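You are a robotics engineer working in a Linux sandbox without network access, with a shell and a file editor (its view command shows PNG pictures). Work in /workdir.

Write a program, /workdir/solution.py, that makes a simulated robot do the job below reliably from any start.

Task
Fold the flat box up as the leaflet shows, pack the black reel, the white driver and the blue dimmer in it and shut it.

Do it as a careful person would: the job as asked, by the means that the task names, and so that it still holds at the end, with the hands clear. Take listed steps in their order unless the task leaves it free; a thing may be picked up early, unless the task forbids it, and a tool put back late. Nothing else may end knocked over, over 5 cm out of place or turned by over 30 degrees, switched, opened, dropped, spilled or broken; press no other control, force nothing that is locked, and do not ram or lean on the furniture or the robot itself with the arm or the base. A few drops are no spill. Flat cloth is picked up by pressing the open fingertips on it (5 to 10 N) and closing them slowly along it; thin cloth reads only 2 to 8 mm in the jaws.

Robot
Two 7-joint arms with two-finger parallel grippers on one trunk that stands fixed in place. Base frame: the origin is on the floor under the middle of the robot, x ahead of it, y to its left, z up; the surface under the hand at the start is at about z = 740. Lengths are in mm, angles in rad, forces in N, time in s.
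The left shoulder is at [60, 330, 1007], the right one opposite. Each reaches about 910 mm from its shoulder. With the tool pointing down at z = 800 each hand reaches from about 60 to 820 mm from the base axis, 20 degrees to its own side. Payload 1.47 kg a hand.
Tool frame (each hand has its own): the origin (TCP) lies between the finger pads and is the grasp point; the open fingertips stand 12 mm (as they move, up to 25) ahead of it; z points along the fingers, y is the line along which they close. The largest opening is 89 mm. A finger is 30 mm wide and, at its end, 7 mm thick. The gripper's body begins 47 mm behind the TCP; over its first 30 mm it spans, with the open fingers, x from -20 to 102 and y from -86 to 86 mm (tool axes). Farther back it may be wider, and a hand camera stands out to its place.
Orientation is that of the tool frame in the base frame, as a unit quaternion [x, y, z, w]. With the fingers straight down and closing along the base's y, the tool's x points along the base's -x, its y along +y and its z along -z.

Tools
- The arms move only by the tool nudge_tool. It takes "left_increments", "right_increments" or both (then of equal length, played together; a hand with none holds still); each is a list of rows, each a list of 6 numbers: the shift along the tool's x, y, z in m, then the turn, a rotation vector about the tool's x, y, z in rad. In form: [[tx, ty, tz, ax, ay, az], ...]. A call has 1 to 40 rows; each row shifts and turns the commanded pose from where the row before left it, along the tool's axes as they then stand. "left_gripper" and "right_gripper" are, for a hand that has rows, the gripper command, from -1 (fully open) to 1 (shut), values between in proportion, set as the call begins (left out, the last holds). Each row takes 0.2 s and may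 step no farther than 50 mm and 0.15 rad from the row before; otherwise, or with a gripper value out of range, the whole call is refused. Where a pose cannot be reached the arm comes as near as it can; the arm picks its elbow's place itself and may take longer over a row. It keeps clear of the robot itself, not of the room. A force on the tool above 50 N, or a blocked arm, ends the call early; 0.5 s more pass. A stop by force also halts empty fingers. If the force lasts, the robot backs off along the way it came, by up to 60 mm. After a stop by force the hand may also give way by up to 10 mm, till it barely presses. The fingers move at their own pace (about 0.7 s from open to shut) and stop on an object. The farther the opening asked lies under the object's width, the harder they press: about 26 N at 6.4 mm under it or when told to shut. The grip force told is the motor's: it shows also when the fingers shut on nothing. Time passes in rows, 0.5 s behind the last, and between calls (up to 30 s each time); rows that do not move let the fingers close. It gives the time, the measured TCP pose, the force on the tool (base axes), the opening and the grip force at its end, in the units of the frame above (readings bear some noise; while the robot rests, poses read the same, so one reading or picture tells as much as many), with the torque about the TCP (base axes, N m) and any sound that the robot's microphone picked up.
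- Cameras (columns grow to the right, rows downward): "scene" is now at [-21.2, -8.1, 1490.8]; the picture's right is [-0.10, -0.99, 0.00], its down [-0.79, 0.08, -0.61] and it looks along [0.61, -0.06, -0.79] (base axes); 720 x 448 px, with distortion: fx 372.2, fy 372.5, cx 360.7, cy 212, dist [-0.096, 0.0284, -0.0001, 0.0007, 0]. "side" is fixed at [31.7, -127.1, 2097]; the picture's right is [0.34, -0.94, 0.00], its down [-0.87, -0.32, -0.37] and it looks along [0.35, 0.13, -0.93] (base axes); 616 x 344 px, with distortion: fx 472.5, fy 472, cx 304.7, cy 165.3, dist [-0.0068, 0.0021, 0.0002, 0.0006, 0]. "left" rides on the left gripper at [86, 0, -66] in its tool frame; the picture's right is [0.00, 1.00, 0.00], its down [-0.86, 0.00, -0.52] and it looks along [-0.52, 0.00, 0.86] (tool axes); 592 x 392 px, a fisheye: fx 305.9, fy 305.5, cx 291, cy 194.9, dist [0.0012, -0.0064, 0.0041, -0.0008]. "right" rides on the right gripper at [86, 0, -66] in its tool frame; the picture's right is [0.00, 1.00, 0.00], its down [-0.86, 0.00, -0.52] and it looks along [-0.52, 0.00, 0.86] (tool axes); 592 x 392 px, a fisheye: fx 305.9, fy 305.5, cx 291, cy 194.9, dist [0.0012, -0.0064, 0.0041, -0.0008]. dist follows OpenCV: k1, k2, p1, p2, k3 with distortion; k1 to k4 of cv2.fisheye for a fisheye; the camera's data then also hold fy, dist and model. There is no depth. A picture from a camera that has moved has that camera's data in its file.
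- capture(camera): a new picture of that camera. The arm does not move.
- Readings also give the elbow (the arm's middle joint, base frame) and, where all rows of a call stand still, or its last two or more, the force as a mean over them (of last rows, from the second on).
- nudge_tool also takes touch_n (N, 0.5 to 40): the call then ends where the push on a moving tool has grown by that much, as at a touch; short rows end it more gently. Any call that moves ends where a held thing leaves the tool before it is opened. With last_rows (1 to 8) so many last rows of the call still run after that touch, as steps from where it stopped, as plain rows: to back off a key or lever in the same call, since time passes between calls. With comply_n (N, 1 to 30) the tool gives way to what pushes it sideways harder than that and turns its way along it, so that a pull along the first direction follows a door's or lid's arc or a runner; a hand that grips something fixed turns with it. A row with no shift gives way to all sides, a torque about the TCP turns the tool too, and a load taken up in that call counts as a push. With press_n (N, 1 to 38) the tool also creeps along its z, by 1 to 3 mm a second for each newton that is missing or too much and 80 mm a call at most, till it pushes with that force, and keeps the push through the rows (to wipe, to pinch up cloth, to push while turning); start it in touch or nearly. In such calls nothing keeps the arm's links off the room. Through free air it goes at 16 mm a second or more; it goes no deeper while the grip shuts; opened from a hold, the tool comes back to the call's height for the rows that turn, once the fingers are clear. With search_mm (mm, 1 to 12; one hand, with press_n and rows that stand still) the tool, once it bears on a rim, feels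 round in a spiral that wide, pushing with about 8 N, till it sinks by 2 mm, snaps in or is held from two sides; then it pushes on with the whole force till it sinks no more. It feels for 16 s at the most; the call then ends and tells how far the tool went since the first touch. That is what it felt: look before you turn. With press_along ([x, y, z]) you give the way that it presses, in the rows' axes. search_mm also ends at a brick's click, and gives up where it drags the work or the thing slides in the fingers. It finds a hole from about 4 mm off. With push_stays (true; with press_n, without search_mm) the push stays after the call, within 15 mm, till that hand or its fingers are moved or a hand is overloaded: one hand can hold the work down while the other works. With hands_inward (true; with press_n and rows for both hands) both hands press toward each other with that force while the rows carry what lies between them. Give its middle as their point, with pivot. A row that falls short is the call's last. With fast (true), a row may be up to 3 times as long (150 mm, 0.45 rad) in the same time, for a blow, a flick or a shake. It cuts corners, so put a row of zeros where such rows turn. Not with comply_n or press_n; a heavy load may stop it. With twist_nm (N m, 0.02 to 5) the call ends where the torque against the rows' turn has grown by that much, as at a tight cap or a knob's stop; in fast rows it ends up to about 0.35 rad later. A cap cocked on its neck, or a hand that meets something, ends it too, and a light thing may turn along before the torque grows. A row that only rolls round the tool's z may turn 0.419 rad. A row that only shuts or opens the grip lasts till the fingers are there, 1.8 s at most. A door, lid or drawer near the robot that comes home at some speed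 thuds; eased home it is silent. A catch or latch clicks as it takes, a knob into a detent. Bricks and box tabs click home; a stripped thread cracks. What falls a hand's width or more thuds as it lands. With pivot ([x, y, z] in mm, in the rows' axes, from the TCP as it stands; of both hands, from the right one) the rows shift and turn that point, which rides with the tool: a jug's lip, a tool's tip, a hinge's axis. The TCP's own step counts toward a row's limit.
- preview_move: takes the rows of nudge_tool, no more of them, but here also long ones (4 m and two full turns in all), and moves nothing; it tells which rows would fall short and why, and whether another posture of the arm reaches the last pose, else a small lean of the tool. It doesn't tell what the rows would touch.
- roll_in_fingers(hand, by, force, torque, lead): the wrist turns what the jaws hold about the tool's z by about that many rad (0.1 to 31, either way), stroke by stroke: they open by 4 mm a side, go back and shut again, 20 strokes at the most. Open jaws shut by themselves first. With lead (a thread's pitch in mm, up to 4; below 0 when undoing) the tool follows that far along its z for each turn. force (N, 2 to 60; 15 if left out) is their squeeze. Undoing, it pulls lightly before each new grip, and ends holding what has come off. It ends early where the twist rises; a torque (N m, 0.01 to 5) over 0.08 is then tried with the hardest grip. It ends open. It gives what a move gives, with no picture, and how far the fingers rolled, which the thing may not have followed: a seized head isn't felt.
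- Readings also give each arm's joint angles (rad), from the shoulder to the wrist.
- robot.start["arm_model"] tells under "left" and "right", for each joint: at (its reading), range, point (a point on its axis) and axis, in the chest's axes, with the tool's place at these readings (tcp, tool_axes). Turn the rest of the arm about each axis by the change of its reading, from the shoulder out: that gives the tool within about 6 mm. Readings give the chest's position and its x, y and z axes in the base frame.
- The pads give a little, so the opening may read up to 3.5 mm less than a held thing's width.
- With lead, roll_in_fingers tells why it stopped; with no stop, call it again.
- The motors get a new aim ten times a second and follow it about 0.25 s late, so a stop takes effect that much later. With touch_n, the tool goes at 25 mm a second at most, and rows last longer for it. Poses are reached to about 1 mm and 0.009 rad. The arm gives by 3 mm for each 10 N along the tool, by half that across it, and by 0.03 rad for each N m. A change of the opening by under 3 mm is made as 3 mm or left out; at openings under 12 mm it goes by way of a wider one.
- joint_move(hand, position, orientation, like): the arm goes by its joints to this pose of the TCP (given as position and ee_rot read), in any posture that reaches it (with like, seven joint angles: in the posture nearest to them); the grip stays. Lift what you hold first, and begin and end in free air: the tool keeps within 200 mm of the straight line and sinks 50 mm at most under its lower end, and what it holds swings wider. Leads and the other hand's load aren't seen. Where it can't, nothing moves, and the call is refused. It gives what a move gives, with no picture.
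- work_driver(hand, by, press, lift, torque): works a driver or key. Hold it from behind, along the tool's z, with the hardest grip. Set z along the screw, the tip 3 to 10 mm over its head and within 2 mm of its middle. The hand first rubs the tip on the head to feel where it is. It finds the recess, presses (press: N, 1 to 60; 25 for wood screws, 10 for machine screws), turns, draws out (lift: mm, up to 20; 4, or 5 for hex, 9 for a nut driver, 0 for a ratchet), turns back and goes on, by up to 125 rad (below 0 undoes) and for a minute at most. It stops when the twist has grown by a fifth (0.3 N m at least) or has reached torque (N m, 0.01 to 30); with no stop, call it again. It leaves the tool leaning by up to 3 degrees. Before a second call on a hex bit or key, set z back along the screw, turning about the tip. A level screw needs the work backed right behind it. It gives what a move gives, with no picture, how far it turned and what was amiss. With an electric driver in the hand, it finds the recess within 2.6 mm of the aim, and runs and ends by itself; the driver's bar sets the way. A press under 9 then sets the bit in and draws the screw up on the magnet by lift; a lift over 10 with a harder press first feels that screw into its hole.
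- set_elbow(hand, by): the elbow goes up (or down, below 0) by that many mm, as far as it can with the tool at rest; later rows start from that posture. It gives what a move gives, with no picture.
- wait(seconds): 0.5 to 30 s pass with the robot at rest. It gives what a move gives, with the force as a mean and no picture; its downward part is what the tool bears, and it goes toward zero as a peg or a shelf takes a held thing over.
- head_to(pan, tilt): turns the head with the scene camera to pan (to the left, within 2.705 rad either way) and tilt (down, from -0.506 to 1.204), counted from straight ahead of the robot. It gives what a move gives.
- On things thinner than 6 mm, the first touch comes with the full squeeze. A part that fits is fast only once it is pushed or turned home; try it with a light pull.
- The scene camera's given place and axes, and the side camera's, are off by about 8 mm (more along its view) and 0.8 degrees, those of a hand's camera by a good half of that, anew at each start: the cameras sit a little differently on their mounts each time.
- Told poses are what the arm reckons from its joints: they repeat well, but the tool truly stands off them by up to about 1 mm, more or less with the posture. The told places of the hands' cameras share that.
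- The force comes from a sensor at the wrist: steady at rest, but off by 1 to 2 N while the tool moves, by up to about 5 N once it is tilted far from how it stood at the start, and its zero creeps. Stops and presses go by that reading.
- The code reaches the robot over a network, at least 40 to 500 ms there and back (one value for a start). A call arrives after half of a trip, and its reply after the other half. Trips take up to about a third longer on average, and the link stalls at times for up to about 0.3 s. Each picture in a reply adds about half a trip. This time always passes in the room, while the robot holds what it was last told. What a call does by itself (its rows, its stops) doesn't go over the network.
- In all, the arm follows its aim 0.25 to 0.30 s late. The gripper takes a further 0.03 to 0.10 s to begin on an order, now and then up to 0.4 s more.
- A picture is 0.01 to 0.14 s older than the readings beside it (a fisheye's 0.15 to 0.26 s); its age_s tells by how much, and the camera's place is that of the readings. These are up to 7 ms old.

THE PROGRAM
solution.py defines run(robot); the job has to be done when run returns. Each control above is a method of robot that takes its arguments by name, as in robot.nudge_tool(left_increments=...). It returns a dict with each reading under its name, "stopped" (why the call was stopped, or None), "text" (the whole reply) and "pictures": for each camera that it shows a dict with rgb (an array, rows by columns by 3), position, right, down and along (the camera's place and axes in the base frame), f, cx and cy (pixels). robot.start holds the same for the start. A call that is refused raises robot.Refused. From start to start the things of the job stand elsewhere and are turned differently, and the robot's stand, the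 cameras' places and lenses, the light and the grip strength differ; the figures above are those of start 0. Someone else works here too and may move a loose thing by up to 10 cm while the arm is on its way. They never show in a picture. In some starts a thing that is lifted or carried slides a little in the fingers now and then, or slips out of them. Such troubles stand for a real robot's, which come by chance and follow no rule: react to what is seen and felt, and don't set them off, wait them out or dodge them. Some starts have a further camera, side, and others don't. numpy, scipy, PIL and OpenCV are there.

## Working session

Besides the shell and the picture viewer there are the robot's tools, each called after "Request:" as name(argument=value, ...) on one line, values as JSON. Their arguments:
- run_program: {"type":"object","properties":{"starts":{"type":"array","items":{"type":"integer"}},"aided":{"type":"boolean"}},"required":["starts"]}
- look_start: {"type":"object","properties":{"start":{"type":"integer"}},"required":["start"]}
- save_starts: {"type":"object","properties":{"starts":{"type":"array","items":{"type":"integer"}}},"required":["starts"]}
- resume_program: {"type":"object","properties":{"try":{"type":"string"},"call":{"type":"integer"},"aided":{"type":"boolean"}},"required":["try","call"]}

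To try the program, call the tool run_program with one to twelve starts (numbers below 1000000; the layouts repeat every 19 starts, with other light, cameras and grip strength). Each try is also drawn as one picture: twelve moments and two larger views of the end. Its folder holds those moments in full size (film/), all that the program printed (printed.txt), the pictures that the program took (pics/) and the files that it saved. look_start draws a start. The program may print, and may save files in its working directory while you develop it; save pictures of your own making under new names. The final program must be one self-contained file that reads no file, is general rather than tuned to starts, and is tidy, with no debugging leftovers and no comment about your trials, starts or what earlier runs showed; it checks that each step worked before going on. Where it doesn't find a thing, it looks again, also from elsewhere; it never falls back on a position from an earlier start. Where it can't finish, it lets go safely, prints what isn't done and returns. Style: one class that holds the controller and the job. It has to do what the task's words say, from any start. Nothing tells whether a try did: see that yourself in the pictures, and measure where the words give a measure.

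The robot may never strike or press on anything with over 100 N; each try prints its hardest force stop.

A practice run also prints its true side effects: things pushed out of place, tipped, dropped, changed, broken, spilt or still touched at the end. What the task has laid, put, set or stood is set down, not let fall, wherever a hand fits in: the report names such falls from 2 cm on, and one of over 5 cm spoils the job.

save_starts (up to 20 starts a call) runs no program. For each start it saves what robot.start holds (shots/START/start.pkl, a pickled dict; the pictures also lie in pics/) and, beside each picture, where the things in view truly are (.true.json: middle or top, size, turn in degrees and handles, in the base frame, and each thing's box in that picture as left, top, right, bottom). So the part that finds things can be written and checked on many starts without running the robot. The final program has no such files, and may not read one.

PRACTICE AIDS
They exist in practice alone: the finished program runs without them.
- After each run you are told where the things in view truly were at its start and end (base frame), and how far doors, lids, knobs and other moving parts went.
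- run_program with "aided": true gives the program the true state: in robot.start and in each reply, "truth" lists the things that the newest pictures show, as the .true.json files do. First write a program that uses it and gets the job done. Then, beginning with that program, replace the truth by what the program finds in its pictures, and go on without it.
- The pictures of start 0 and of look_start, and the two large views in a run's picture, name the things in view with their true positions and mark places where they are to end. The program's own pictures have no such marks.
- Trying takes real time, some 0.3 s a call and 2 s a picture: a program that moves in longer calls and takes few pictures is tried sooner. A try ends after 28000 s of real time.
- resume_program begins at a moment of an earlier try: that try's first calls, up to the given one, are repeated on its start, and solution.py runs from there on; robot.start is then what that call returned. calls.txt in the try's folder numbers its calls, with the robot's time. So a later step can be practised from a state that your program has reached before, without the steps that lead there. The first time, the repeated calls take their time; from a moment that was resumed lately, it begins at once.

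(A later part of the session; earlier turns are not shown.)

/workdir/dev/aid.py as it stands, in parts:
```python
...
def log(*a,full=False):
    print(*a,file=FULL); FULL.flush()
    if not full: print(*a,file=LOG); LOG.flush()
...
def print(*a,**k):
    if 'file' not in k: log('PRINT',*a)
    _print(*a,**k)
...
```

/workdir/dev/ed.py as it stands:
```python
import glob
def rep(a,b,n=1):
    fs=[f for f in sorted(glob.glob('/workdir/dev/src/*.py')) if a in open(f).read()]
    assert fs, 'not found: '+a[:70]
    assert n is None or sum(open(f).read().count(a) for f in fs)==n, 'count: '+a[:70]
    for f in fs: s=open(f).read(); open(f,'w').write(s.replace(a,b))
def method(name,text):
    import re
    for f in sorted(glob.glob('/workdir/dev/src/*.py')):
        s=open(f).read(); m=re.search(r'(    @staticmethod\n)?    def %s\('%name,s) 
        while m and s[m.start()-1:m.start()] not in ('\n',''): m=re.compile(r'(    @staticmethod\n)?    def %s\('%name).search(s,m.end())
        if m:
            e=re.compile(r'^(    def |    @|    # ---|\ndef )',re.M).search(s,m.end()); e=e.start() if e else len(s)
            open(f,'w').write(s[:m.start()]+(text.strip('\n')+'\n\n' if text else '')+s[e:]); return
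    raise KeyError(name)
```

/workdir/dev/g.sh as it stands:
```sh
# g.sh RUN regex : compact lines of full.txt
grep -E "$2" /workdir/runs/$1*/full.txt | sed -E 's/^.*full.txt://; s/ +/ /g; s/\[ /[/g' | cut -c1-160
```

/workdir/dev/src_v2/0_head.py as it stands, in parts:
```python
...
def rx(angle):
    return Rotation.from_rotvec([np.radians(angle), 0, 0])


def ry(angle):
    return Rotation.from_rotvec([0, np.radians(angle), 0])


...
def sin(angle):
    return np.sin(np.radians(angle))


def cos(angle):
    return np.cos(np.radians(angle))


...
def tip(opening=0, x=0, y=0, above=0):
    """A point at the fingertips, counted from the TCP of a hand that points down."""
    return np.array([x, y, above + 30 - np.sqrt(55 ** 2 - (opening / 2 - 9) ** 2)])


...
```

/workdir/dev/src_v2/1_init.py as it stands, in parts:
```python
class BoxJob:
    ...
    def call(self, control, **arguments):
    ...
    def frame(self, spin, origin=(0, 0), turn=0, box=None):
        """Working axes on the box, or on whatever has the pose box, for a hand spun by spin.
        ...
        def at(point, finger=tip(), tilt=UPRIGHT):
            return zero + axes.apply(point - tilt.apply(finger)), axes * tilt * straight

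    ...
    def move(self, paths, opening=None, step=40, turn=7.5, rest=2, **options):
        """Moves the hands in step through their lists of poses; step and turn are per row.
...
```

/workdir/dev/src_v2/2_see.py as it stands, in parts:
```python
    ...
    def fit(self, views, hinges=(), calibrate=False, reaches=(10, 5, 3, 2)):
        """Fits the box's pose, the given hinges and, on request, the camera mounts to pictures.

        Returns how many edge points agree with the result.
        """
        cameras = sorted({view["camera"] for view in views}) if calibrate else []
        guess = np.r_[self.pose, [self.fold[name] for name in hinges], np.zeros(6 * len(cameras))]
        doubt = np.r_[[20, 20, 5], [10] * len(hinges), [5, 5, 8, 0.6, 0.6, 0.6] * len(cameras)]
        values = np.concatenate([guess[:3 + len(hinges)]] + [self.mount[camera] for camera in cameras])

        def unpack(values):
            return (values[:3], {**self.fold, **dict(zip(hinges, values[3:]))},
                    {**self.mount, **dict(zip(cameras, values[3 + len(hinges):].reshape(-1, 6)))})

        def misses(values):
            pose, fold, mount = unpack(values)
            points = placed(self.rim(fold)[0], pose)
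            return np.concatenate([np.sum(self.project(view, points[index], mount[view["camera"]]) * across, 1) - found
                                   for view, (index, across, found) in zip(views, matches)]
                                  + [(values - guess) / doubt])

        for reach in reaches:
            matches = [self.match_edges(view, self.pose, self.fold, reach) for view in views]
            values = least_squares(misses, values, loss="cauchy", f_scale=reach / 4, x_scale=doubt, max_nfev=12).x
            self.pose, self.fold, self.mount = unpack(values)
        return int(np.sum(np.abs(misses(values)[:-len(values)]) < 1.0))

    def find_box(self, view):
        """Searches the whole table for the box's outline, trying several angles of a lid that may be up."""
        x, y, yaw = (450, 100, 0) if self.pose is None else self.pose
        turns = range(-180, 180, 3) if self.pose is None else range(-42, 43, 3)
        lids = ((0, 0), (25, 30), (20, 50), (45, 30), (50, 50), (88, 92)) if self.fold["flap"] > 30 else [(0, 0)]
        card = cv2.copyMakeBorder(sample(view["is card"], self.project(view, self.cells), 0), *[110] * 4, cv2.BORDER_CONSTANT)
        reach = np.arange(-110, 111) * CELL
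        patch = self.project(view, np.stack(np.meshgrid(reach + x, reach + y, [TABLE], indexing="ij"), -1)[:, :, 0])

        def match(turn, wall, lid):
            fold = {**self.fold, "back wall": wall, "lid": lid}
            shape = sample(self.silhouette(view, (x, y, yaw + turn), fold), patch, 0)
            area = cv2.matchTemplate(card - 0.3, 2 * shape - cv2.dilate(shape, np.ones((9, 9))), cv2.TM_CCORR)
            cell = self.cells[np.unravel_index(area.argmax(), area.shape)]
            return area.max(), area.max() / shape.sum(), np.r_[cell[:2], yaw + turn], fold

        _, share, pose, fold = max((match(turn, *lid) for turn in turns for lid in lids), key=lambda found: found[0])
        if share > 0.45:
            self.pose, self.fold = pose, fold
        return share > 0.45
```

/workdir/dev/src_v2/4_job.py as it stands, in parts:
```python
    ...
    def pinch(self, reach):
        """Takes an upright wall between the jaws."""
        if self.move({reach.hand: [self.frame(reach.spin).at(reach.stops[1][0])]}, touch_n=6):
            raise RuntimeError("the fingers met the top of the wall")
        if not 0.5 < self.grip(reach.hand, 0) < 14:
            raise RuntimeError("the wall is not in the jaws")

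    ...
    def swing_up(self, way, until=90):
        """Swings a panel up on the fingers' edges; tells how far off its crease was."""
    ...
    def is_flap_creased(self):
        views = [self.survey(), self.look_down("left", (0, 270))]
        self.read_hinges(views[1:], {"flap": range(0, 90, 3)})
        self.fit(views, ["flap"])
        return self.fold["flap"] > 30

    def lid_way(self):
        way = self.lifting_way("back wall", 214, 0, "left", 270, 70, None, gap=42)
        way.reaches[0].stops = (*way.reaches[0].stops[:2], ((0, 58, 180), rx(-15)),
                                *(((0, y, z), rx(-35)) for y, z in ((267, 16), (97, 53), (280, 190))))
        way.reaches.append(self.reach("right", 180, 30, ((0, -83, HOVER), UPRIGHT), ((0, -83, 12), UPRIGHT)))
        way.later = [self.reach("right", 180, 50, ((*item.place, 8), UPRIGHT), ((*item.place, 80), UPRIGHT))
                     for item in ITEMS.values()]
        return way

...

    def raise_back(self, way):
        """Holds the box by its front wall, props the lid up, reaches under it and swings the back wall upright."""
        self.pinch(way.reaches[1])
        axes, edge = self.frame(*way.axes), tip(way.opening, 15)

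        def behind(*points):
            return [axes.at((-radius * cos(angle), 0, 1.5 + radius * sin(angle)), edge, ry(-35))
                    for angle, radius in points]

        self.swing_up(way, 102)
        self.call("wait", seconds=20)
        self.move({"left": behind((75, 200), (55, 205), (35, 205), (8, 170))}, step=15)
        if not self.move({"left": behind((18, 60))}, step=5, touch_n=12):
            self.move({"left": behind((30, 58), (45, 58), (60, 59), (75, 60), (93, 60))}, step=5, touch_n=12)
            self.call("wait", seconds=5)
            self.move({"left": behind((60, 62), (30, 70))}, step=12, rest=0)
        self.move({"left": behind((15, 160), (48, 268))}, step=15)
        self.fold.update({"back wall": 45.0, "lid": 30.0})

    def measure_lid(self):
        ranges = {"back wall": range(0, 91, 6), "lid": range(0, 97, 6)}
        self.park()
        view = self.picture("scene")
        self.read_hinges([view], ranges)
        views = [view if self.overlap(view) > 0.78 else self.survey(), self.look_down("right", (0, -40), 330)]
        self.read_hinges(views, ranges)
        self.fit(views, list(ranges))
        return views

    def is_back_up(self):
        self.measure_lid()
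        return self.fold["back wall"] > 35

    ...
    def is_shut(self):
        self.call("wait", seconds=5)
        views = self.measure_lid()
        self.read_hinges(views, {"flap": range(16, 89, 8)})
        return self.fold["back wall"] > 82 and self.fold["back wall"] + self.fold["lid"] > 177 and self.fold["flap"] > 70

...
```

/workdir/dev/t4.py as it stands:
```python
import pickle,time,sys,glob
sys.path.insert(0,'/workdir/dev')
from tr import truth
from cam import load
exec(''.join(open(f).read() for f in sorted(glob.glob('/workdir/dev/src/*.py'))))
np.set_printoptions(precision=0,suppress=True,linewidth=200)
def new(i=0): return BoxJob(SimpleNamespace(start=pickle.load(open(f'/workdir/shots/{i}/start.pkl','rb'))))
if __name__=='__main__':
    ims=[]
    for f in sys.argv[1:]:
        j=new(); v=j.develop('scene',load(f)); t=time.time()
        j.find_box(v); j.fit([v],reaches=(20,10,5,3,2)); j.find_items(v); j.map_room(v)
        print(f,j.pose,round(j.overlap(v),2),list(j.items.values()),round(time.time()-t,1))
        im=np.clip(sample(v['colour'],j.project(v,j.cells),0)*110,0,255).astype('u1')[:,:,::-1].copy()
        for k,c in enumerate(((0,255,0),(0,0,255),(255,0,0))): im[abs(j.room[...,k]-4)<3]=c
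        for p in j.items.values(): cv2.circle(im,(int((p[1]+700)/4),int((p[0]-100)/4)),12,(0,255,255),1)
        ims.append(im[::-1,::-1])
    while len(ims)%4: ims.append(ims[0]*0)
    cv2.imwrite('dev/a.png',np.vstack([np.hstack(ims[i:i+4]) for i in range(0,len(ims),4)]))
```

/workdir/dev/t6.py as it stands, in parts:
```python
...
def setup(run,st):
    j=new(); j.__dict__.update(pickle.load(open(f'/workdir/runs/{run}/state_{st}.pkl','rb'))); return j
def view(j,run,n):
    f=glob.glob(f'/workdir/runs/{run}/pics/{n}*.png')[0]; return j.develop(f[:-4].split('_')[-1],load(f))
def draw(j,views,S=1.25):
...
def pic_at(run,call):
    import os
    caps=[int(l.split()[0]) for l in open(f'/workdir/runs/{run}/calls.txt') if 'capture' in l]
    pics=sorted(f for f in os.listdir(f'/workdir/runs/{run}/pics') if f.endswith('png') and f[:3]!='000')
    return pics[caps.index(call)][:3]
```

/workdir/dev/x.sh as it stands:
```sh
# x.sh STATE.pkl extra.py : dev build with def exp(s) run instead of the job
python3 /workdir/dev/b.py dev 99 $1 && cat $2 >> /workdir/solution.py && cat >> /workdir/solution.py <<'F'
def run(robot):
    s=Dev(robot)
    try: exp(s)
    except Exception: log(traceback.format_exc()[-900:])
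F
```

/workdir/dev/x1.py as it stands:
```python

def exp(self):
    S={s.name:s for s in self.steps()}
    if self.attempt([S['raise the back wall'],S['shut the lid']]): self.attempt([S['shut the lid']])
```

Request:
run_program(starts=[3,4,5,6], aided=true)

```text
start 3: the program ran to its end; ended at 1544 s after 533 calls; force stops 0; side effects: none; picture: runs/043_start3/film.png
truly, at the start (base frame, mm): flat box middle [585.0, -3.0, 741.0], turned 2.0 degrees; black reel middle [512.0, -359.0, 748.0], turned -20.0 degrees; flat box inside top [585.0, -2.0, 743.0], turned 2.0 degrees; white driver middle [634.0, -277.0, 749.0], turned 106.0 degrees; blue dimmer middle [721.0, -249.0, 749.0], turned 7.0 degrees; flat box left back ear middle [474.0, 103.0, 741.0], turned to 0.0 degrees (shut 90.0, open 0.0); flat box left side middle [478.0, -7.0, 741.0], turned to 0.0 degrees (shut 90.0, open 0.0); flat box back wall middle [580.0, 108.0, 741.0], turned to -0.0 degrees (shut 90.0, open 0.0); flat box left lid wing middle [480.0, 213.0, 741.0], turned to 0.0 degrees (shut 90.0, open 0.0); flat box lid middle [576.0, 214.0, 741.0], turned to 0.0 degrees (shut 90.0, open 0.0); flat box left front ear middle [483.0, -120.0, 741.0], turned to -0.0 degrees (shut 90.0, open 0.0); flat box front wall middle [589.0, -114.0, 741.0], turned to -0.0 degrees (shut 90.0, open 0.0); flat box right back ear middle [686.0, 112.0, 741.0], turned to 0.0 degrees (shut 90.0, open 0.0); flat box right side middle [691.0, 1.0, 741.0], turned to 0.0 degrees (shut 90.0, open 0.0); flat box wall top middle [590.0, -142.0, 741.0], turned to -0.0 degrees (shut 90.0, open 0.0); flat box right lid wing middle [672.0, 221.0, 741.0], turned to 0.0 degrees (shut 90.0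, open 0.0)
truly, at the end (base frame, mm): flat box middle [480.0, -24.0, 741.0], turned 0.0 degrees; black reel middle [448.0, 0.0, 751.0], turned -19.0 degrees; flat box inside top [480.0, -23.0, 743.0], turned 0.0 degrees; white driver middle [480.0, -63.0, 752.0], turned 180.0 degrees; blue dimmer middle [513.0, 1.0, 752.0], turned -1.0 degrees; flat box wall top middle [480.0, -108.0, 791.0], turned to 88.6 degrees (shut 90.0, open 0.0); flat box lid flap middle [480.0, -100.0, 768.0], turned to 86.4 degrees (shut 90.0, open 0.0); flat box inner wall middle [480.0, -104.0, 767.0], turned to 90.6 degrees (shut 90.0, open 0.0); flat box lid middle [480.0, -17.0, 789.0], turned to 93.3 degrees (shut 90.0, open 0.0); flat box front wall middle [480.0, -111.0, 766.0], turned to 89.4 degrees (shut 90.0, open 0.0); flat box left front ear middle [428.0, -108.0, 766.0], turned to 89.6 degrees (shut 90.0, open 0.0); flat box right front ear middle [532.0, -108.0, 765.0], turned to 89.6 degrees (shut 90.0, open 0.0); flat box left lid wing middle [404.0, -20.0, 770.0], turned to 91.7 degrees (shut 90.0, open 0.0); flat box right lid wing middle [556.0, -21.0, 770.0], turned to 94.9 degrees (shut 90.0, open 0.0); flat box left side middle [399.0, -24.0, 766.0], turned to 90.4 degrees (shut 90.0, open 0.0); flat box right side middle [561.0, -25.0, 766.0], turned to 91.5 degrees (shut 90.0, open 0.0)
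truly, parts that move: flat box left back ear turns from 90 (shut) to 0 (open) degrees: 0 at the start, -71.1 to 161.6 on the way, 89.5 at the end; flat box left side turns from 90 (shut) to 0 (open) degrees: 0 at the start, 0 to 158.5 on the way, 90.4 at the end; flat box back wall turns from 90 (shut) to 0 (open) degrees: -0 at the start, -1 to 90.6 on the way, 87.5 at the end; flat box left lid wing turns from 90 (shut) to 0 (open) degrees: 0 at the start, 0 to 156.6 on the way, 91.7 at the end; flat box lid turns from 90 (shut) to 0 (open) degrees: 0 at the start, 0 to 93.3 on the way, 93.3 at the end; flat box left front ear turns from 90 (shut) to 0 (open) degrees: -0 at the start, -71.1 to 163.6 on the way, 89.6 at the end; flat box front wall turns from 90 (shut) to 0 (open) degrees: -0 at the start, -0 to 90.7 on the way, 89.4 at the end; flat box right back ear turns from 90 (shut) to 0 (open) degrees: 0 at the start, -76.4 to 163.4 on the way, 89.5 at the end
While trying to pack the black reel: the black reel is not in the jaws

start 4: the program ran to its end; ended at 1221 s after 428 calls; force stops 0; side effects: none; picture: runs/043_start4/film.png
truly, at the start (base frame, mm): flat box middle [425.0, 66.0, 741.0], turned 21.0 degrees; black reel middle [376.0, -230.0, 748.0], turned -141.0 degrees; flat box inside top [425.0, 67.0, 743.0], turned 21.0 degrees; white driver middle [691.0, -87.0, 749.0], turned 136.0 degrees; blue dimmer middle [582.0, -162.0, 749.0], turned 121.0 degrees; flat box right side middle [525.0, 103.0, 741.0], turned to 0.0 degrees (shut 90.0, open 0.0); flat box right back ear middle [485.0, 207.0, 741.0], turned to 0.0 degrees (shut 90.0, open 0.0); flat box back wall middle [386.0, 170.0, 741.0], turned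 to -0.0 degrees (shut 90.0, open 0.0); flat box right front ear middle [564.0, -2.0, 741.0], turned to -0.0 degrees (shut 90.0, open 0.0); flat box front wall middle [465.0, -38.0, 741.0], turned to -0.0 degrees (shut 90.0, open 0.0); flat box wall top middle [474.0, -64.0, 741.0], turned to -0.0 degrees (shut 90.0, open 0.0); flat box left side middle [326.0, 28.0, 741.0], turned to 0.0 degrees (shut 90.0, open 0.0); flat box inner wall middle [484.0, -90.0, 741.0], turned to 0.0 degrees (shut 90.0, open 0.0); box leaflet middle [709.0, 244.0, 873.0], turned -81.0 degrees; flat box left back ear middle [287.0, 132.0, 741.0], turned to 0.0 degrees (shut 90.0, open 0.0); flat box left front ear middle [366.0, -77.0, 741.0], turned to -0.0 degrees (shut 90.0, open 0.0)
truly, at the end (base frame, mm): flat box middle [408.0, 63.0, 741.0], turned 12.0 degrees; black reel middle [376.0, -230.0, 748.0], turned -141.0 degrees; flat box inside top [408.0, 64.0, 743.0], turned 12.0 degrees; white driver middle [691.0, -87.0, 749.0], turned 136.0 degrees; blue dimmer middle [582.0, -162.0, 749.0], turned 121.0 degrees; flat box wall top middle [426.0, -19.0, 791.0], turned to 87.4 degrees (shut 90.0, open 0.0); flat box inner wall middle [425.0, -15.0, 767.0], turned to 91.8 degrees (shut 90.0, open 0.0); flat box front wall middle [426.0, -22.0, 766.0], turned to 89.4 degrees (shut 90.0, open 0.0); flat box left front ear middle [375.0, -30.0, 766.0], turned to 89.6 degrees (shut 90.0, open 0.0); flat box right front ear middle [476.0, -8.0, 765.0], turned to 89.6 degrees (shut 90.0, open 0.0); flat box left side middle [329.0, 46.0, 766.0], turned to 90.7 degrees (shut 90.0, open 0.0); flat box right side middle [487.0, 79.0, 766.0], turned to 91.5 degrees (shut 90.0, open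 0.0); flat box left back ear middle [339.0, 132.0, 766.0], turned to 91.6 degrees (shut 90.0, open 0.0); flat box right back ear middle [443.0, 154.0, 765.0], turned to 92.4 degrees (shut 90.0, open 0.0); flat box back wall middle [385.0, 171.0, 744.0], turned to 6.3 degrees (shut 90.0, open 0.0); flat box left lid wing middle [297.0, 224.0, 821.0], turned to 93.9 degrees (shut 90.0, open 0.0)
truly, parts that move: flat box right side turns from 90 (shut) to 0 (open) degrees: 0 at the start, 0 to 160 on the way, 91.5 at the end; flat box right back ear turns from 90 (shut) to 0 (open) degrees: 0 at the start, -75.8 to 162.1 on the way, 92.4 at the end; flat box back wall turns from 90 (shut) to 0 (open) degrees: -0 at the start, -0.7 to 10.7 on the way, 6.3 at the end; flat box right front ear turns from 90 (shut) to 0 (open) degrees: -0 at the start, -75.9 to 161 on the way, 89.6 at the end; flat box front wall turns from 90 (shut) to 0 (open) degrees: -0 at the start, -0 to 90.7 on the way, 89.4 at the end; flat box wall top turns from 90 (shut) to 0 (open) degrees: -0 at the start, -0 to 98.1 on the way, 87.4 at the end; flat box left side turns from 90 (shut) to 0 (open) degrees: 0 at the start, 0 to 158.7 on the way, 90.7 at the end; flat box inner wall turns from 90 (shut) to 0 (open) degrees: 0 at the start, 0 to 108.9 on the way, 91.8 at the end

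start 5: the program ran to its end; ended at 1288 s after 490 calls; force stops 0; side effects: none; picture: runs/043_start5/film.png
truly, at the start (base frame, mm): flat box middle [391.0, 52.0, 741.0], turned 18.0 degrees; black reel middle [395.0, -204.0, 748.0], turned 39.0 degrees; flat box inside top [391.0, 53.0, 743.0], turned 18.0 degrees; white driver middle [284.0, -215.0, 749.0], turned -97.0 degrees; blue dimmer middle [521.0, -209.0, 749.0], turned -27.0 degrees; flat box right side middle [492.0, 84.0, 741.0], turned to 0.0 degrees (shut 90.0, open 0.0); flat box right back ear middle [458.0, 190.0, 741.0], turned to 0.0 degrees (shut 90.0, open 0.0); flat box right front ear middle [527.0, -23.0, 741.0], turned to -0.0 degrees (shut 90.0, open 0.0); flat box front wall middle [425.0, -54.0, 741.0], turned to -0.0 degrees (shut 90.0, open 0.0); flat box back wall middle [357.0, 158.0, 741.0], turned to -0.0 degrees (shut 90.0, open 0.0); box leaflet middle [689.0, 92.0, 873.0], turned -78.0 degrees; flat box wall top middle [434.0, -81.0, 741.0], turned to -0.0 degrees (shut 90.0, open 0.0); flat box left side middle [290.0, 19.0, 741.0], turned to 0.0 degrees (shut 90.0, open 0.0); flat box inner wall middle [442.0, -107.0, 741.0], turned to 0.0 degrees (shut 90.0, open 0.0); flat box left back ear middle [257.0, 125.0, 741.0], turned to 0.0 degrees (shut 90.0, open 0.0); flat box left front ear middle [325.0, -88.0, 741.0], turned to -0.0 degrees (shut 90.0, open 0.0)
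truly, at the end (base frame, mm): flat box middle [415.0, 79.0, 741.0], turned 7.0 degrees; black reel middle [379.0, 102.0, 751.0], turned 46.0 degrees; flat box inside top [415.0, 81.0, 743.0], turned 7.0 degrees; white driver middle [420.0, 43.0, 752.0], turned -173.0 degrees; blue dimmer middle [445.0, 112.0, 752.0], turned 6.0 degrees; white tray middle [410.0, 628.0, 753.0], turned -90.0 degrees
truly, parts that move: flat box right side turns from 90 (shut) to 0 (open) degrees: 0 at the start, 0 to 159.8 on the way, 91.5 at the end; flat box right back ear turns from 90 (shut) to 0 (open) degrees: 0 at the start, -75.4 to 164.2 on the way, 89.5 at the end; flat box right front ear turns from 90 (shut) to 0 (open) degrees: -0 at the start, -75.5 to 159.9 on the way, 89.6 at the end; flat box front wall turns from 90 (shut) to 0 (open) degrees: -0 at the start, -0 to 90.6 on the way, 89.4 at the end; flat box back wall turns from 90 (shut) to 0 (open) degrees: -0 at the start, -1 to 90.7 on the way, 87.5 at the end; flat box wall top turns from 90 (shut) to 0 (open) degrees: -0 at the start, -0 to 98.4 on the way, 87.8 at the end; flat box left side turns from 90 (shut) to 0 (open) degrees: 0 at the start, 0 to 157.8 on the way, 91.1 at the end; flat box inner wall turns from 90 (shut) to 0 (open) degrees: 0 at the start, 0 to 108.8 on the way, 91.3 at the end
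While trying to shut the lid: the holding finger found no card
While trying to shut the lid: the box is no longer where it was
The box is folded, packed and shut.

start 6: the program ran to its end; ended at 1348 s after 500 calls; force stops 0; side effects: none; picture: runs/043_start6/film.png
truly, at the start (base frame, mm): flat box middle [472.0, 168.0, 741.0], turned -3.0 degrees; black reel middle [330.0, -36.0, 748.0], turned 165.0 degrees; flat box inside top [472.0, 169.0, 743.0], turned -3.0 degrees; white driver middle [580.0, -176.0, 749.0], turned 100.0 degrees; blue dimmer middle [469.0, -115.0, 749.0], turned -177.0 degrees; flat box left side middle [366.0, 173.0, 741.0], turned to 0.0 degrees (shut 90.0, open 0.0); flat box inner wall middle [463.0, 1.0, 741.0], turned to 0.0 degrees (shut 90.0, open 0.0); flat box back wall middle [478.0, 279.0, 741.0], turned to -0.0 degrees (shut 90.0, open 0.0); flat box left back ear middle [372.0, 284.0, 741.0], turned to 0.0 degrees (shut 90.0, open 0.0); flat box wall top middle [464.0, 29.0, 741.0], turned to -0.0 degrees (shut 90.0, open 0.0); flat box front wall middle [466.0, 57.0, 741.0], turned to -0.0 degrees (shut 90.0, open 0.0); flat box left front ear middle [360.0, 61.0, 741.0], turned to -0.0 degrees (shut 90.0, open 0.0); flat box right side middle [578.0, 162.0, 741.0], turned to 0.0 degrees (shut 90.0, open 0.0); flat box right back ear middle [584.0, 273.0, 741.0], turned to 0.0 degrees (shut 90.0, open 0.0); flat box right front ear middle [572.0, 50.0, 741.0], turned to -0.0 degrees (shut 90.0, open 0.0); flat box lid middle [483.0, 385.0, 741.0], turned to 0.0 degrees (shut 90.0, open 0.0)
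truly, at the end (base frame, mm): flat box middle [461.0, 115.0, 741.0], turned -6.0 degrees; black reel middle [433.0, 145.0, 751.0], turned 160.0 degrees; flat box inside top [462.0, 116.0, 743.0], turned -6.0 degrees; white driver middle [460.0, 79.0, 752.0], turned 175.0 degrees; blue dimmer middle [500.0, 141.0, 752.0], turned 175.0 degrees
truly, parts that move: flat box left side turns from 90 (shut) to 0 (open) degrees: 0 at the start, 0 to 158.2 on the way, 90.4 at the end; flat box inner wall turns from 90 (shut) to 0 (open) degrees: 0 at the start, 0 to 109.1 on the way, 91.7 at the end; flat box back wall turns from 90 (shut) to 0 (open) degrees: -0 at the start, -0.9 to 90.6 on the way, 87.5 at the end; flat box left back ear turns from 90 (shut) to 0 (open) degrees: 0 at the start, -70.3 to 163.6 on the way, 89.5 at the end; flat box wall top turns from 90 (shut) to 0 (open) degrees: -0 at the start, -0 to 97.8 on the way, 87.4 at the end; flat box front wall turns from 90 (shut) to 0 (open) degrees: -0 at the start, -0 to 90.7 on the way, 89.4 at the end; flat box left front ear turns from 90 (shut) to 0 (open) degrees: -0 at the start, -70.3 to 162.6 on the way, 89.6 at the end; flat box right side turns from 90 (shut) to 0 (open) degrees: 0 at the start, 0 to 159.9 on the way, 91.5 at the end
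While trying to pack the white driver: stopped in row 5 (right hand): the held thing left the tool; the commanded pose is now the measured one
The box is folded, packed and shut.
```

```bash
cd /workdir; cat > dev/s.sh <<'E'
# s.sh N : very short logs
for d in $(ls -d /workdir/runs/* | tail -$1); do echo "== ${d##*/}"; sed -E '/FAILED|lid/!s/^([0-9]+-[0-9]+ [a-z]+) .*/\1/; s/ +/ /g; s/\[ /[/g; s/^[0-9]+-//' $d/log.txt | cut -c1-170 | tr '\n' '|'; echo; done
E
sh dev/s.sh 4
```

```text
== 043_start3
23 blank|56 side|58 slide [587.7 -3.7 2.7] -> [491.7 -15.7 -6. ]|101 side|121 ear|142 ear|165 ear|188 ear| ! 229 ['heard: click, click']|242 over|273 wing|275 slide [494.3 -19.7 -8.4] -> [478.3 -19.7 0. ]|313 wing|342 flap FAILED F30/46|367 flap|397 wall|PRINT While trying to pack the black reel: the black reel is not in the jaws|410 reel FAILED |430 reel|450 driver|470 dimmer|501 lid FAILED BW81/88 L98/93 F88/87 NBE89/90 FBE92/90|533 lid FAILED |end 1543.5 elbow -417.0 212|
== 043_start4
24 blank|54 side|86 side|107 ear|128 ear|130 slide [428. 66.1 21.4] -> [428. 66.1 0. ]|160 ear|183 ear| ! 223 ['heard: click, click']|236 over|268 wing|270 slide [429. 65.1 -0.9] -> [405. 65.1 12. ]|309 wing|338 flap|365 wall FAILED BW-0/10 L46/33 F34/52|386 wall FAILED BW-2/8 L48/36|407 wall FAILED |428 wall FAILED BW-4/6 L52/39|end 1220.3 elbow -522.1 179|
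== 043_start5
23 blank|53 side|85 side|105 ear|126 ear|128 slide [393. 53.3 17.5] -> [417. 113.3 0. ]|159 ear|181 ear| ! 222 ['heard: click, click']|234 over|266 wing|268 slide [422. 113.1 -1.4] -> [414. 77.1 6. ]|307 wing|336 flap|367 wall|387 reel|407 driver|427 dimmer|PRINT While trying to shut the lid: the holding finger found no card|447 lid FAILED F48/52|PRINT While trying to shut the lid: the box is no longer where it was|458 lid FAILED BW39/42 L11/9 F56/52|489 lid BW85/88 L95/93 F88/86 NBE86/90 FBE92/90|PRINT The box is folded, packed and shut.|end 1287.5 elbow -488.2 1|
== 043_start6
24 blank|54 side|56 slide [473.3 166.3 -2.6] -> [473.3 166.3 24. ]|97 side|118 ear|140 ear|142 slide [471.6 165.7 25.3] -> [471.6 189.7 -30. ]|173 ear|196 ear|198 slide [471.7 188.1 -29.8] -> [503.7 188.1 -12. ]| ! 247 ['heard: click, click']|261 over|263 slide [504.7 186.6 -11.9] -> [456.7 114.6 -6. ]|302 wing|333 wing|362 flap|394 wall|414 reel| ! 423 ['stopped in row 5 (right hand): the held thing left the tool; the commanded pose is now the measured one']|PRINT While trying to pack the white driver: stopped in row 5 (right hand): the held thing left the tool; the commanded pose is now the measured one|428 driver FAILED |448 driver|468 dimmer|499 lid BW87/88 L92/93 F88/86 NBE92/90 FBE89/90|PRINT The box is folded, packed and shut.|end 1348.2 elbow -421.0 2|
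```

```bash
cd /workdir && sh dev/g.sh 043_start4 '^(35[0-9]|36[0-2]|37[3-9]) .*L\['; echo; sh dev/g.sh 043_start5 '^(35[3-9]|36[01]|43[3-9]|44[0-9]|45[0-8]) .*(L\[|TRACK|at )'; echo; sh dev/g.sh 043_start3 '^(39[89]|40[0-6]) .*\['; sh dev/g.sh 043_start3 '^3[789].* (swing_up|raise)' | cut -c1-60,90-;  sh dev/g.sh 043_start6 '^3[789].* (swing_up|raise)' | cut -c1-60,90-
```

```text
350 get_under L[0.3 314.4 0.9] F[-0.9 -6.8 -0.1] w70.1 R[-0.4 -84.9 11.8] F[2.3 6.5 -4.6] w9.1 [406. 66. 12.]
351 get_under L[0.8 313.6 1.2] F[-0.7 -7.5 -0.5] w70.1 R[-0.4 -85.5 11.9] F[1.8 7. -3.9] w9.1 
352 get_under L[1.1 313.1 4.7] F[-1.1 -6.7 -0.1] w70.1 R[-0.3 -86.1 11.9] F[0.6 7.5 -3.4] w9.1 F=89 L=2 [406. 65. 12.]
353 get_under L[-2.9 314. 5.4] F[0.5 -8.4 -0.8] w70.1 R[0.7 -86.7 11.9] F[-0.1 7.7 -2.4] w9.6 L=4 [407. 65. 12.]
354 swing_up L[-0.2 195.8 166.2] F[-0.3 -0.9 0.6] w70.1 R[-0.2 -82.6 12.1] F[-0.7 0.9 -0.8] w9.1 BW=29 F=52 L=45 [405. 69. 12.]
355 swing_up L[-0. 58.6 177.2] F[-0.3 -0.9 0.2] w70.1 R[-0.2 -82.6 12. ] F[0.1 0.9 -0.6] w9.1 BW=52 L=68
356 raise_back L[0. 58.7 177.2] F[-0.6 -0.9 0.3] w70.1 R[-0.1 -82.5 12. ] F[-0.6 0.6 -0.8] w9.1 
357 raise_back L[0.8 266.4 14.6] F[-0.9 -0.1 0.2] w69.1 R[-0.2 -82.4 11.9] F[0.1 -0.1 -0.4] w9.1 BW=6 L=27
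358 raise_back L[1.4 219.2 14.7] F[-0.2 -0.2 0.4] w69.1 R[0.2 -84.5 12. ] F[-0.1 0.2 -0.1] w9.1 BW=11 L=40 [406. 67. 12.]
359 raise_back L[0.3 277.1 191.3] F[-0.7 0. 0.5] w69.1 R[0.3 -84.6 12. ] F[-0.1 -0.1 -0.2] w9.1 L=33
360 rise L[0.3 277.1 191.1] F[-0.8 0.2 0.3] w69.1 R[0.3 -84.6 12.1] F[-0.3 -0.3 -0.2] w29.3 IW=92
361 rise L[0.3 277.1 191.1] F[-0.7 0. 0.4] w69.1 R[0.2 -84.8 114.8] F[-0.6 -0.3 -0.2] w29.3 
373 pinch L[3.6 353.8 110.5] F[-0.3 0.1 -0. ] w69.1 R[-0. -83.2 12.1] F[0. 0.5 -0.9] w9.1 IW=93
374 swing_up L[-0.5 357.6 112.4] F[-0.6 -0.1 0.4] w69.1 R[-0.1 -83.2 12.1] F[0.3 1. -1. ] w9.1 
375 swing_up L[0.6 170.2 177.8] F[-0.2 -0.6 0.5] w69.1 R[-0.1 -83.2 12.1] F[0.3 0. -0.8] w9.1 BW=29 L=54
376 swing_up L[1.1 59.5 178.7] F[-0.1 -3.9 -3.6] w69.6 R[0.2 -84.9 11.9] F[0.5 3.6 -0.4] w9.1 BW=45 L=74 [407. 66. 12.]
377 raise_back L[0.7 58.7 177.6] F[-0.8 -1.2 -1.5] w69.6 R[0.1 -83.1 12. ] F[0.7 1.4 -0. ] w9.1 L=73 [407. 67. 12.]
378 raise_back L[-0.9 266.7 15.5] F[-0.3 0.2 0.2] w69.1 R[0. -82.9 12.2] F[0.7 0.3 -0.3] w9.6 BW=10 L=28 [406. 68. 12.]
379 raise_back L[1.5 217.7 17.6] F[-0.6 -1.5 -1. ] w69.1 R[-0.1 -85. 12.2] F[1.1 1.6 -0.1] w9.1 BW=1 L=52 [407. 65. 12.]

353 swing_up L[0.1 195.5 167.2] F[0.1 -1.1 0.2] w69.9 R[0.3 -83.3 11.3] F[-0.3 0.6 -0.2] w9.2 BW=45 F=52 L=23 [416. 78. 7.]
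354 swing_up L[0.4 58.5 178.3] F[-0.1 -0.6 -0.3] w69.9 R[0.2 -83.3 11.2] F[0.3 0.4 -0.1] w9.2 BW=86 L=22 [415. 78. 7.]
355 raise_back L[0.4 58.5 178.2] F[0. -0.5 -0.3] w69.9 R[0.2 -83.3 11.2] F[-0.1 0.2 0.1] w9.2 BW=88 L=20
356 raise_back L[0.6 266.5 16.9] F[-0.1 0.2 0.2] w69.9 R[0.2 -83.2 11.4] F[0.1 -0.1 -0.1] w9.2 BW=42 L=9 [415. 79. 7.]
357 raise_back L[0.5 155.3 10.2] F[-0.2 -0.2 0.4] w69.9 R[0.2 -83.2 11.4] F[-0.1 0. -0. ] w9.2 BW=51 [415. 78. 7.]
358 raise_back L[0.1 96.3 52.4] F[0.1 -2.6 0.4] w69.9 R[0.4 -84.2 11. ] F[-0.1 2.6 -0. ] w9.2 BW=90 L=12 [416. 77. 7.]
359 raise_back L[0.1 96.3 52.4] F[0.1 -2.5 0.4] w69.9 R[0.4 -84.2 11. ] F[-0.2 2.5 -0.3] w9.2 
360 raise_back L[0.4 159.8 27.2] F[-0.1 0.2 0.7] w69.9 R[0.4 -83.2 11.3] F[0.1 0.3 -0.3] w9.2 BW=51 L=11 [415. 78. 7.]
361 raise_back L[-0.2 277.2 192. ] F[-0.2 0.1 0.7] w69.9 R[0.4 -83.2 11.3] F[-0.1 -0.2 -0.2] w9.2 BW=41 L=9
433 track L[0.4 280. 190.3] F[-0. -0. -0.] w30.0 R[0.9 -80.5 111.1] F[0. 0.2 -0.3] w0.0 
433 TRACK [0.4 -0.3 -0.4] [-0.2 -5. -0.6]
434 press L[0.5 284.6 190.4] F[0.1 -0. -0. ] w30.0 R[0.4 -80.4 61.5] F[0.2 0.1 -0.2] w0.0 
435 press L[0.5 284.6 190.4] F[0.1 -0.1 -0. ] w30.0 R[-0.3 -81.6 53.4] F[-0. -0. -0.1] w0.0 
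436 press L[0.4 284.6 190.4] F[0.1 -0.1 -0.1] w30.0 R[-0.1 -80.6 48.6] F[-0.1 0.2 -0.2] w0.0 reel[379 105 751]/46 iver[420 47 752]/-173 mmer[445 115 752]/6 [415
437 press L[0.5 284.6 190.4] F[0.2 -0.1 -0.1] w30.0 R[-0.1 -81.1 43.5] F[0.2 -0. -0.3] w0.0 reel[379 107 751]/46 [415. 83. 7.]
438 press L[0.5 284.6 190.4] F[0.1 -0.1 -0.1] w30.0 R[-0.3 -80.9 39.1] F[-0. -0. -0.3] w0.0 
439 press L[0.5 284.6 190.4] F[0.1 -0.1 -0.1] w30.0 R[0.4 -81. 34.2] F[0.1 -0. -0.2] w0.0 
440 press L[0.5 284.6 190.4] F[0.2 -0. -0.1] w30.0 R[-0.5 -81.1 29.6] F[-0. -0. -0.4] w0.0 
441 press L[0.5 284.6 190.4] F[0.1 -0.1 -0.1] w30.0 R[0.4 -80.9 24.4] F[-0. -0.3 -0.3] w0.0 
442 rise L[0.5 284.6 190.4] F[0.2 -0. -0.1] w30.0 R[-0.8 -81.1 128.3] F[0.1 -0. -0.3] w0.0 mmer[445 117 752]/6
449 at [415.9 82.5 6.4] err [0.9 -0.5 -0.6] margins [20.]
451 travel L[-0.2 280. 189.6] F[-0. -0. 0.6] w30.0 R[-0.2 -79.9 110.8] F[-0. -0.1 0.1] w0.0 
452 track L[-0.2 280. 189.6] F[-0. -0. -0.] w30.0 R[-0.2 -79.9 110.8] F[-0. -0.1 0.1] w0.0 
453 track L[-0.2 280. 189.6] F[-0. -0. -0.] w30.0 R[-0.2 -79.9 110.8] F[-0. -0.1 0.1] w0.0 
453 TRACK [0.9 -0.5 -0.6] [0.8 -5.8 -0.4]

400 travel R[33.2 -333.6 92.2] F[-0.3 0.1 -0.3] w88.8 
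401 pick R[33.2 -333.6 92.2] F[-0. -0. -0.] w88.8 
402 pick R[33.7 -335.6 66.9] F[0.4 0.2 0.4] w73.9 
403 pick R[33.1 -335.1 6.6] F[0.4 0. 0.6] w73.9 reel[466 -447 748]/-17
404 pick R[33.3 -336. 1.3] F[0.4 0.2 0.6] w48.8 
405 pick R[34.1 -335.9 6.6] F[0.4 0. 0.4] w73.9 
406 rise R[33.5 -334.7 122.7] F[0.3 0.2 0.5] w73.9 
383 swing_up L[-0.3 196.5 166.6] F[0.3 -0.6 0.5] w70.0 R[-0.w9.2 BW=34 L=41 F=52 [479. -19. 0.]
384 swing_up L[0.6 59.6 177. ] F[0.4 -0.7 -0.3] w70.0 R[-0.1w9.2 BW=61 L=56
385 raise_back L[0.5 59.6 177. ] F[0.4 -0.7 -0.3] w70.0 R[-0] w9.2 
386 raise_back L[-0.8 266. 16.5] F[0.9 0.1 -0.3] w70.0 R[0.49.2 BW=28 L=28 [480. -19. 0.]
387 raise_back L[-1.2 156.2 12.4] F[1. 0. -0.4] w70.0 R[0.3 9.2 BW=35 L=32
388 raise_back L[-0.1 96. 52.2] F[0.9 -3. -0.1] w70.0 R[0.4 .2 BW=89 L=29 [480. -20. 0.]
389 raise_back L[-0.1 95.9 52.2] F[0.9 -2.7 -0.1] w70.0 R[0. w9.2 
390 raise_back L[-0.1 159.6 27.4] F[1.3 0.7 -0.1] w70.0 R[0.] w9.2 BW=45 L=30 [480. -19. 0.]
391 raise_back L[-0. 277.7 191.3] F[1. 0.1 -0.2] w70.0 R[0.3w9.2 
379 swing_up L[-0.8 197.5 168.3] F[0. -1. 0.5] w69.9 R[0.6 -9.2 BW=35 L=39 F=52 [462. 115. -6.]
380 swing_up L[-0.5 60.8 179.2] F[-0.4 -1. -0.1] w69.9 R[0.69.6 BW=64 L=52
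381 raise_back L[-0.6 60.8 179.2] F[-0.3 -0.9 -0.1] w69.9 R[] w9.6 
382 raise_back L[0.4 265.2 15.7] F[0.1 -0.5 -0.3] w69.9 R[0.4] w9.6 BW=30 L=26
383 raise_back L[-0.2 155.3 12.5] F[0.1 -0.5 -0. ] w69.9 R[0.3] w9.6 BW=38 L=30
384 raise_back L[0.3 96.4 52.6] F[-0.3 -2.4 -0.2] w69.9 R[0.w9.2 BW=89
385 raise_back L[0.3 96.4 52.6] F[-0.1 -2.2 -0.2] w69.9 R[0.] w9.2 
386 raise_back L[0.5 160.5 27.4] F[-0. -0.7 -0. ] w69.9 R[0.] w9.6 BW=44 L=27
387 raise_back L[-0.5 276.6 192. ] F[-0. -0.5 -0. ] w69.9 R[4] w9.6 
```

```bash
cd /workdir && cat > /tmp/e.py <<'E'
exec(open('/workdir/dev/ed.py').read())
method('raise_back','''    def raise_back(self, way):
        """Holds the box by its front wall, lifts the lid, slides down behind it and swings the back wall upright."""
        axes, edge = self.frame(*way.axes), tip(way.opening, 15)

        def behind(*stops):
            return [axes.at((86.5 - y, 0, z), edge, ry(-tilt)) for y, z, tilt in stops]

        arc = behind(*((86.5 + radius * cos(angle), 1.5 + radius * sin(angle), 35)
                       for angle, radius in ((18, 59), (30, 61), (45, 64), (60, 66), (78, 66), (96, 66))))
        self.pinch(way.reaches[1])
        self.swing_up(way, 58)
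        # The hand leans far back while its body passes the lid's end.
        if not self.move({"left": behind((190, 162, 60), (143, 80, 60), (144, 50, 48)) + arc}, step=5, turn=4, touch_n=12):
            self.call("wait", seconds=8)
            self.move({"left": arc[:1:-1]}, step=8, rest=0)
        self.move({"left": behind((160, 40, 35), (240, 43, 35), (266, 200, 35))}, step=12)
        self.fold.update({"back wall": 45.0, "lid": 30.0})
''')
rep('''(*way.reaches[0].stops[:2], ((0, 58, 180), rx(-15)),
                                *(((0, y, z), rx(-35)) for y, z in ((267, 16), (97, 53), (280, 190))))''',
'''(*way.reaches[0].stops[:2], *(((0, y, z), rx(-tilt)) for y, z, tilt in (
            (198, 150, 60), (150, 67, 60), (155, 12, 35), (92, 58, 35), (252, 34, 35), (280, 190, 35))))''')
rep('''        cameras = sorted({view["camera"] for view in views}) if calibrate else []
''','''        if self.fold["back wall"] + self.fold["lid"] > 10:
            hinges = ("back wall", "lid", "flap")
        cameras = sorted({view["camera"] for view in views}) if calibrate else []
''')
rep('''        """Fits the box's pose, the given hinges and, on request, the camera mounts to pictures.
''','''        """Fits the box's pose, the given hinges or those of a raised lid and, on request, the camera mounts.
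''')
rep('self.fit(views, list(ranges))','self.fit(views)')
rep('return self.fold["flap"] > 30','return self.fold["flap"] > 22')
rep('if self.fold["flap"] > 30 else','if self.fold["flap"] > 15 else')
rep('self.fold["back wall"] > 82 and','self.fold["back wall"] > 75 and')
rep('return self.fold["back wall"] > 35','return self.fold["back wall"] > 30')
E
python3 /tmp/e.py; sh dev/x.sh runs/043_start4/state_338.pkl dev/x1.py; cd dev; cat > t7.py <<'E'
from t6 import *
run='043_start5'; j=setup(run,447); j.pose=np.array([415.9,82.5,6.4]); V=[view(j,run,pic_at(run,n)) for n in (452,453)]
print(j.fit(V),j.pose,[round(j.fold[k]) for k in ('back wall','lid','flap')]); draw(j,V,1.1)
E
python3 t7.py
```

```text
493 [414.6  84.1   6.3] [41, 10, 61]
```

View /workdir/dev/a.png

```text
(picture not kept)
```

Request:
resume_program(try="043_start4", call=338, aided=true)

```text
start 4: the program ran to its end; ended at 1022 s after 59 calls; force stops 0; side effects: none; picture: runs/044_start4/film.png
truly, at the start (base frame, mm): flat box middle [425.0, 66.0, 741.0], turned 21.0 degrees; black reel middle [376.0, -230.0, 748.0], turned -141.0 degrees; flat box inside top [425.0, 67.0, 743.0], turned 21.0 degrees; white driver middle [691.0, -87.0, 749.0], turned 136.0 degrees; blue dimmer middle [582.0, -162.0, 749.0], turned 121.0 degrees; flat box right side middle [525.0, 103.0, 741.0], turned to 0.0 degrees (shut 90.0, open 0.0); flat box right back ear middle [485.0, 207.0, 741.0], turned to 0.0 degrees (shut 90.0, open 0.0); flat box back wall middle [386.0, 170.0, 741.0], turned to -0.0 degrees (shut 90.0, open 0.0); flat box right front ear middle [564.0, -2.0, 741.0], turned to -0.0 degrees (shut 90.0, open 0.0); flat box front wall middle [465.0, -38.0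, 741.0], turned to -0.0 degrees (shut 90.0, open 0.0); flat box wall top middle [474.0, -64.0, 741.0], turned to -0.0 degrees (shut 90.0, open 0.0); flat box left side middle [326.0, 28.0, 741.0], turned to 0.0 degrees (shut 90.0, open 0.0); flat box inner wall middle [484.0, -90.0, 741.0], turned to 0.0 degrees (shut 90.0, open 0.0); box leaflet middle [709.0, 244.0, 873.0], turned -81.0 degrees; flat box left back ear middle [287.0, 132.0, 741.0], turned to 0.0 degrees (shut 90.0, open 0.0); flat box left front ear middle [366.0, -77.0, 741.0], turned to -0.0 degrees (shut 90.0, open 0.0)
truly, at the end (base frame, mm): flat box middle [407.0, 66.0, 741.0], turned 12.0 degrees; black reel middle [376.0, -230.0, 748.0], turned -141.0 degrees; flat box inside top [407.0, 68.0, 743.0], turned 12.0 degrees; white driver middle [691.0, -87.0, 749.0], turned 136.0 degrees; blue dimmer middle [582.0, -162.0, 749.0], turned 121.0 degrees; flat box wall top middle [424.0, -16.0, 791.0], turned to 88.0 degrees (shut 90.0, open 0.0); flat box lid flap middle [423.0, -7.0, 768.0], turned to 86.4 degrees (shut 90.0, open 0.0); flat box lid middle [406.0, 73.0, 789.0], turned to 93.3 degrees (shut 90.0, open 0.0); flat box inner wall middle [424.0, -12.0, 767.0], turned to 91.2 degrees (shut 90.0, open 0.0); flat box front wall middle [425.0, -19.0, 766.0], turned to 89.4 degrees (shut 90.0, open 0.0); flat box left front ear middle [374.0, -26.0, 766.0], turned to 89.6 degrees (shut 90.0, open 0.0); flat box right front ear middle [475.0, -5.0, 765.0], turned to 89.6 degrees (shut 90.0, open 0.0); flat box left lid wing middle [332.0, 54.0, 770.0], turned to 93.0 degrees (shut 90.0, open 0.0); flat box left side middle [328.0, 49.0, 766.0], turned to 90.7 degrees (shut 90.0, open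 0.0); flat box right lid wing middle [480.0, 86.0, 770.0], turned to 95.0 degrees (shut 90.0, open 0.0); flat box right side middle [486.0, 83.0, 766.0], turned to 91.5 degrees (shut 90.0, open 0.0)
truly, parts that move: flat box right side turns from 90 (shut) to 0 (open) degrees: 0 at the start, 0 to 160 on the way, 91.5 at the end; flat box right back ear turns from 90 (shut) to 0 (open) degrees: 0 at the start, -75.8 to 162.1 on the way, 89.5 at the end; flat box back wall turns from 90 (shut) to 0 (open) degrees: -0 at the start, -0.7 to 90.6 on the way, 87.5 at the end; flat box right front ear turns from 90 (shut) to 0 (open) degrees: -0 at the start, -75.9 to 161 on the way, 89.6 at the end; flat box front wall turns from 90 (shut) to 0 (open) degrees: -0 at the start, -0 to 90.6 on the way, 89.4 at the end; flat box wall top turns from 90 (shut) to 0 (open) degrees: -0 at the start, -0 to 98.7 on the way, 88 at the end; flat box left side turns from 90 (shut) to 0 (open) degrees: 0 at the start, 0 to 158.7 on the way, 90.7 at the end; flat box inner wall turns from 90 (shut) to 0 (open) degrees: 0 at the start, 0 to 108.3 on the way, 91.2 at the end
```

```bash
cd /workdir && sh dev/g.sh 044 'shut|gently|^[0-9]+-|PRINT|swing|raise|TRACK' | sed -E 's/R\[[^]]*\] //'
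```

```text
6 TRACK [1.3 -2.3 0. ] [-0.3 0.3 0.1]
16 swing_up L[0.1 210.1 158.9] F[-0.1 -0.8 0.2] w70.1 F[-0.9 0.6 -0. ] w9.1 F=51 L=41 BW=29 FW=90 [406. 70. 12.]
17 swing_up L[0.5 206. 161.8] F[0.2 -1. 0.5] w70.1 F[-0.6 0.4 -0.3] w9.1 BW=30
18 raise_back L[0.5 153.6 25.5] F[-0.7 -0.9 -0.2] w70.1 F[-0.2 0.6 -0.1] w9.6 L=51 BW=18 FW=90 [405. 70. 12.]
19 raise_back L[0.8 91.3 59.3] F[-0.6 -2.9 0.1] w70.1 F[-0.3 2.7 0.1] w9.1 L=30 BW=89 [406. 69. 12.]
20 raise_back L[0.7 91.5 59.1] F[-0.3 -2. 0.2] w70.1 F[-0.4 1.7 0.2] w9.1 
21 raise_back L[0.5 143.8 38.4] F[-0.6 -0.1 -0. ] w70.1 F[-0.3 0.2 -0. ] w9.1 L=27 BW=46
22 raise_back L[-0.2 277.8 192.2] F[-0.6 -0.2 -0. ] w70.1 F[-0.6 -0.2 -0.2] w9.1 
0-28 wall FW92/89 WT85/88 IW95/91 BW40/46 L32/27 F34/51 NS91/91 NFE95/90 NBE89/92 NWg91/93 FS91/92 FFE95/90 FBE89/92 FWg94/96
34 TRACK [0.9 -3.1 -0.5] [0.2 -0.5 0.1]
39 shut L[-0. 146.4 27.4] F[0.2 -0.1 0.6] w30.0 F[1.1 0.7 -13.7] w0.0 BW=45
40 gently L[0. 81.6 51.4] F[1. -2.9 -0.7] w30.0 F[1. 0.9 -13.6] w0.0 L=44 BW=91
41 gently L[0.3 74.9 56.4] F[-0.3 -1.9 -0.4] w44.9 F[1. 0.6 -13.5] w0.0 L=50
42 gently L[0.5 66.2 60.4] F[0.4 -1.5 -0.2] w61.9 F[1.1 1.1 -13.6] w0.0 L=55
43 gently L[-0.1 55.5 61.9] F[-0.4 -0.7 -0.5] w79.9 F[0.9 0.8 -13.5] w0.0 L=62
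44 gently L[0.2 52.8 56.9] F[-0. -0.7 -0.5] w79.9 F[1.2 0.9 -13.8] w0.0 L=70
45 shut L[0.3 52.6 56.9] F[0.1 0.2 -1. ] w80.4 F[0.2 -0.2 -0. ] w0.0 F=46
46 shut L[0.3 52.8 56.9] F[-0.1 -0.3 -0.7] w80.4 F[-0.1 -0.2 -0.8] w49.9 
47 shut L[0.3 54.2 56.4] F[-0. -3.5 0.7] w80.9 F[-0.1 2.8 -1. ] w50.4 F=101 L=73 BW=89 [406. 70. 12.]
48 shut L[0.3 52.3 52.1] F[0.1 -2.9 -0.3] w80.9 F[-0. 2.8 -2.6] w49.9 L=80
49 shut L[1.1 50.2 51.5] F[-1.1 -0.3 -2. ] w80.4 F[-0.2 -0.3 -0.4] w49.9 F=92 L=84 BW=87 FBE=91 NBE=91 [407. 67. 12.]
50 shut L[0.2 50.4 50.6] F[-0. -0.2 -2.5] w80.4 F[0.1 -0.4 -0.6] w49.9 FBE=90 NBE=89
51 shut L[0.4 48.9 43.8] F[-0.1 -0.2 -0.8] w79.9 F[-0. -0.7 -0.6] w49.9 F=86 L=93 BW=88 [407. 66. 12.]
52 shut L[-0.8 63.5 58.9] F[0.6 0.1 0.4] w79.9 F[0.1 -0.3 -0.8] w49.9 
56 is_shut 
28-59 lid BW82/88 L97/93 F88/86 NBE89/90 FBE89/90
```

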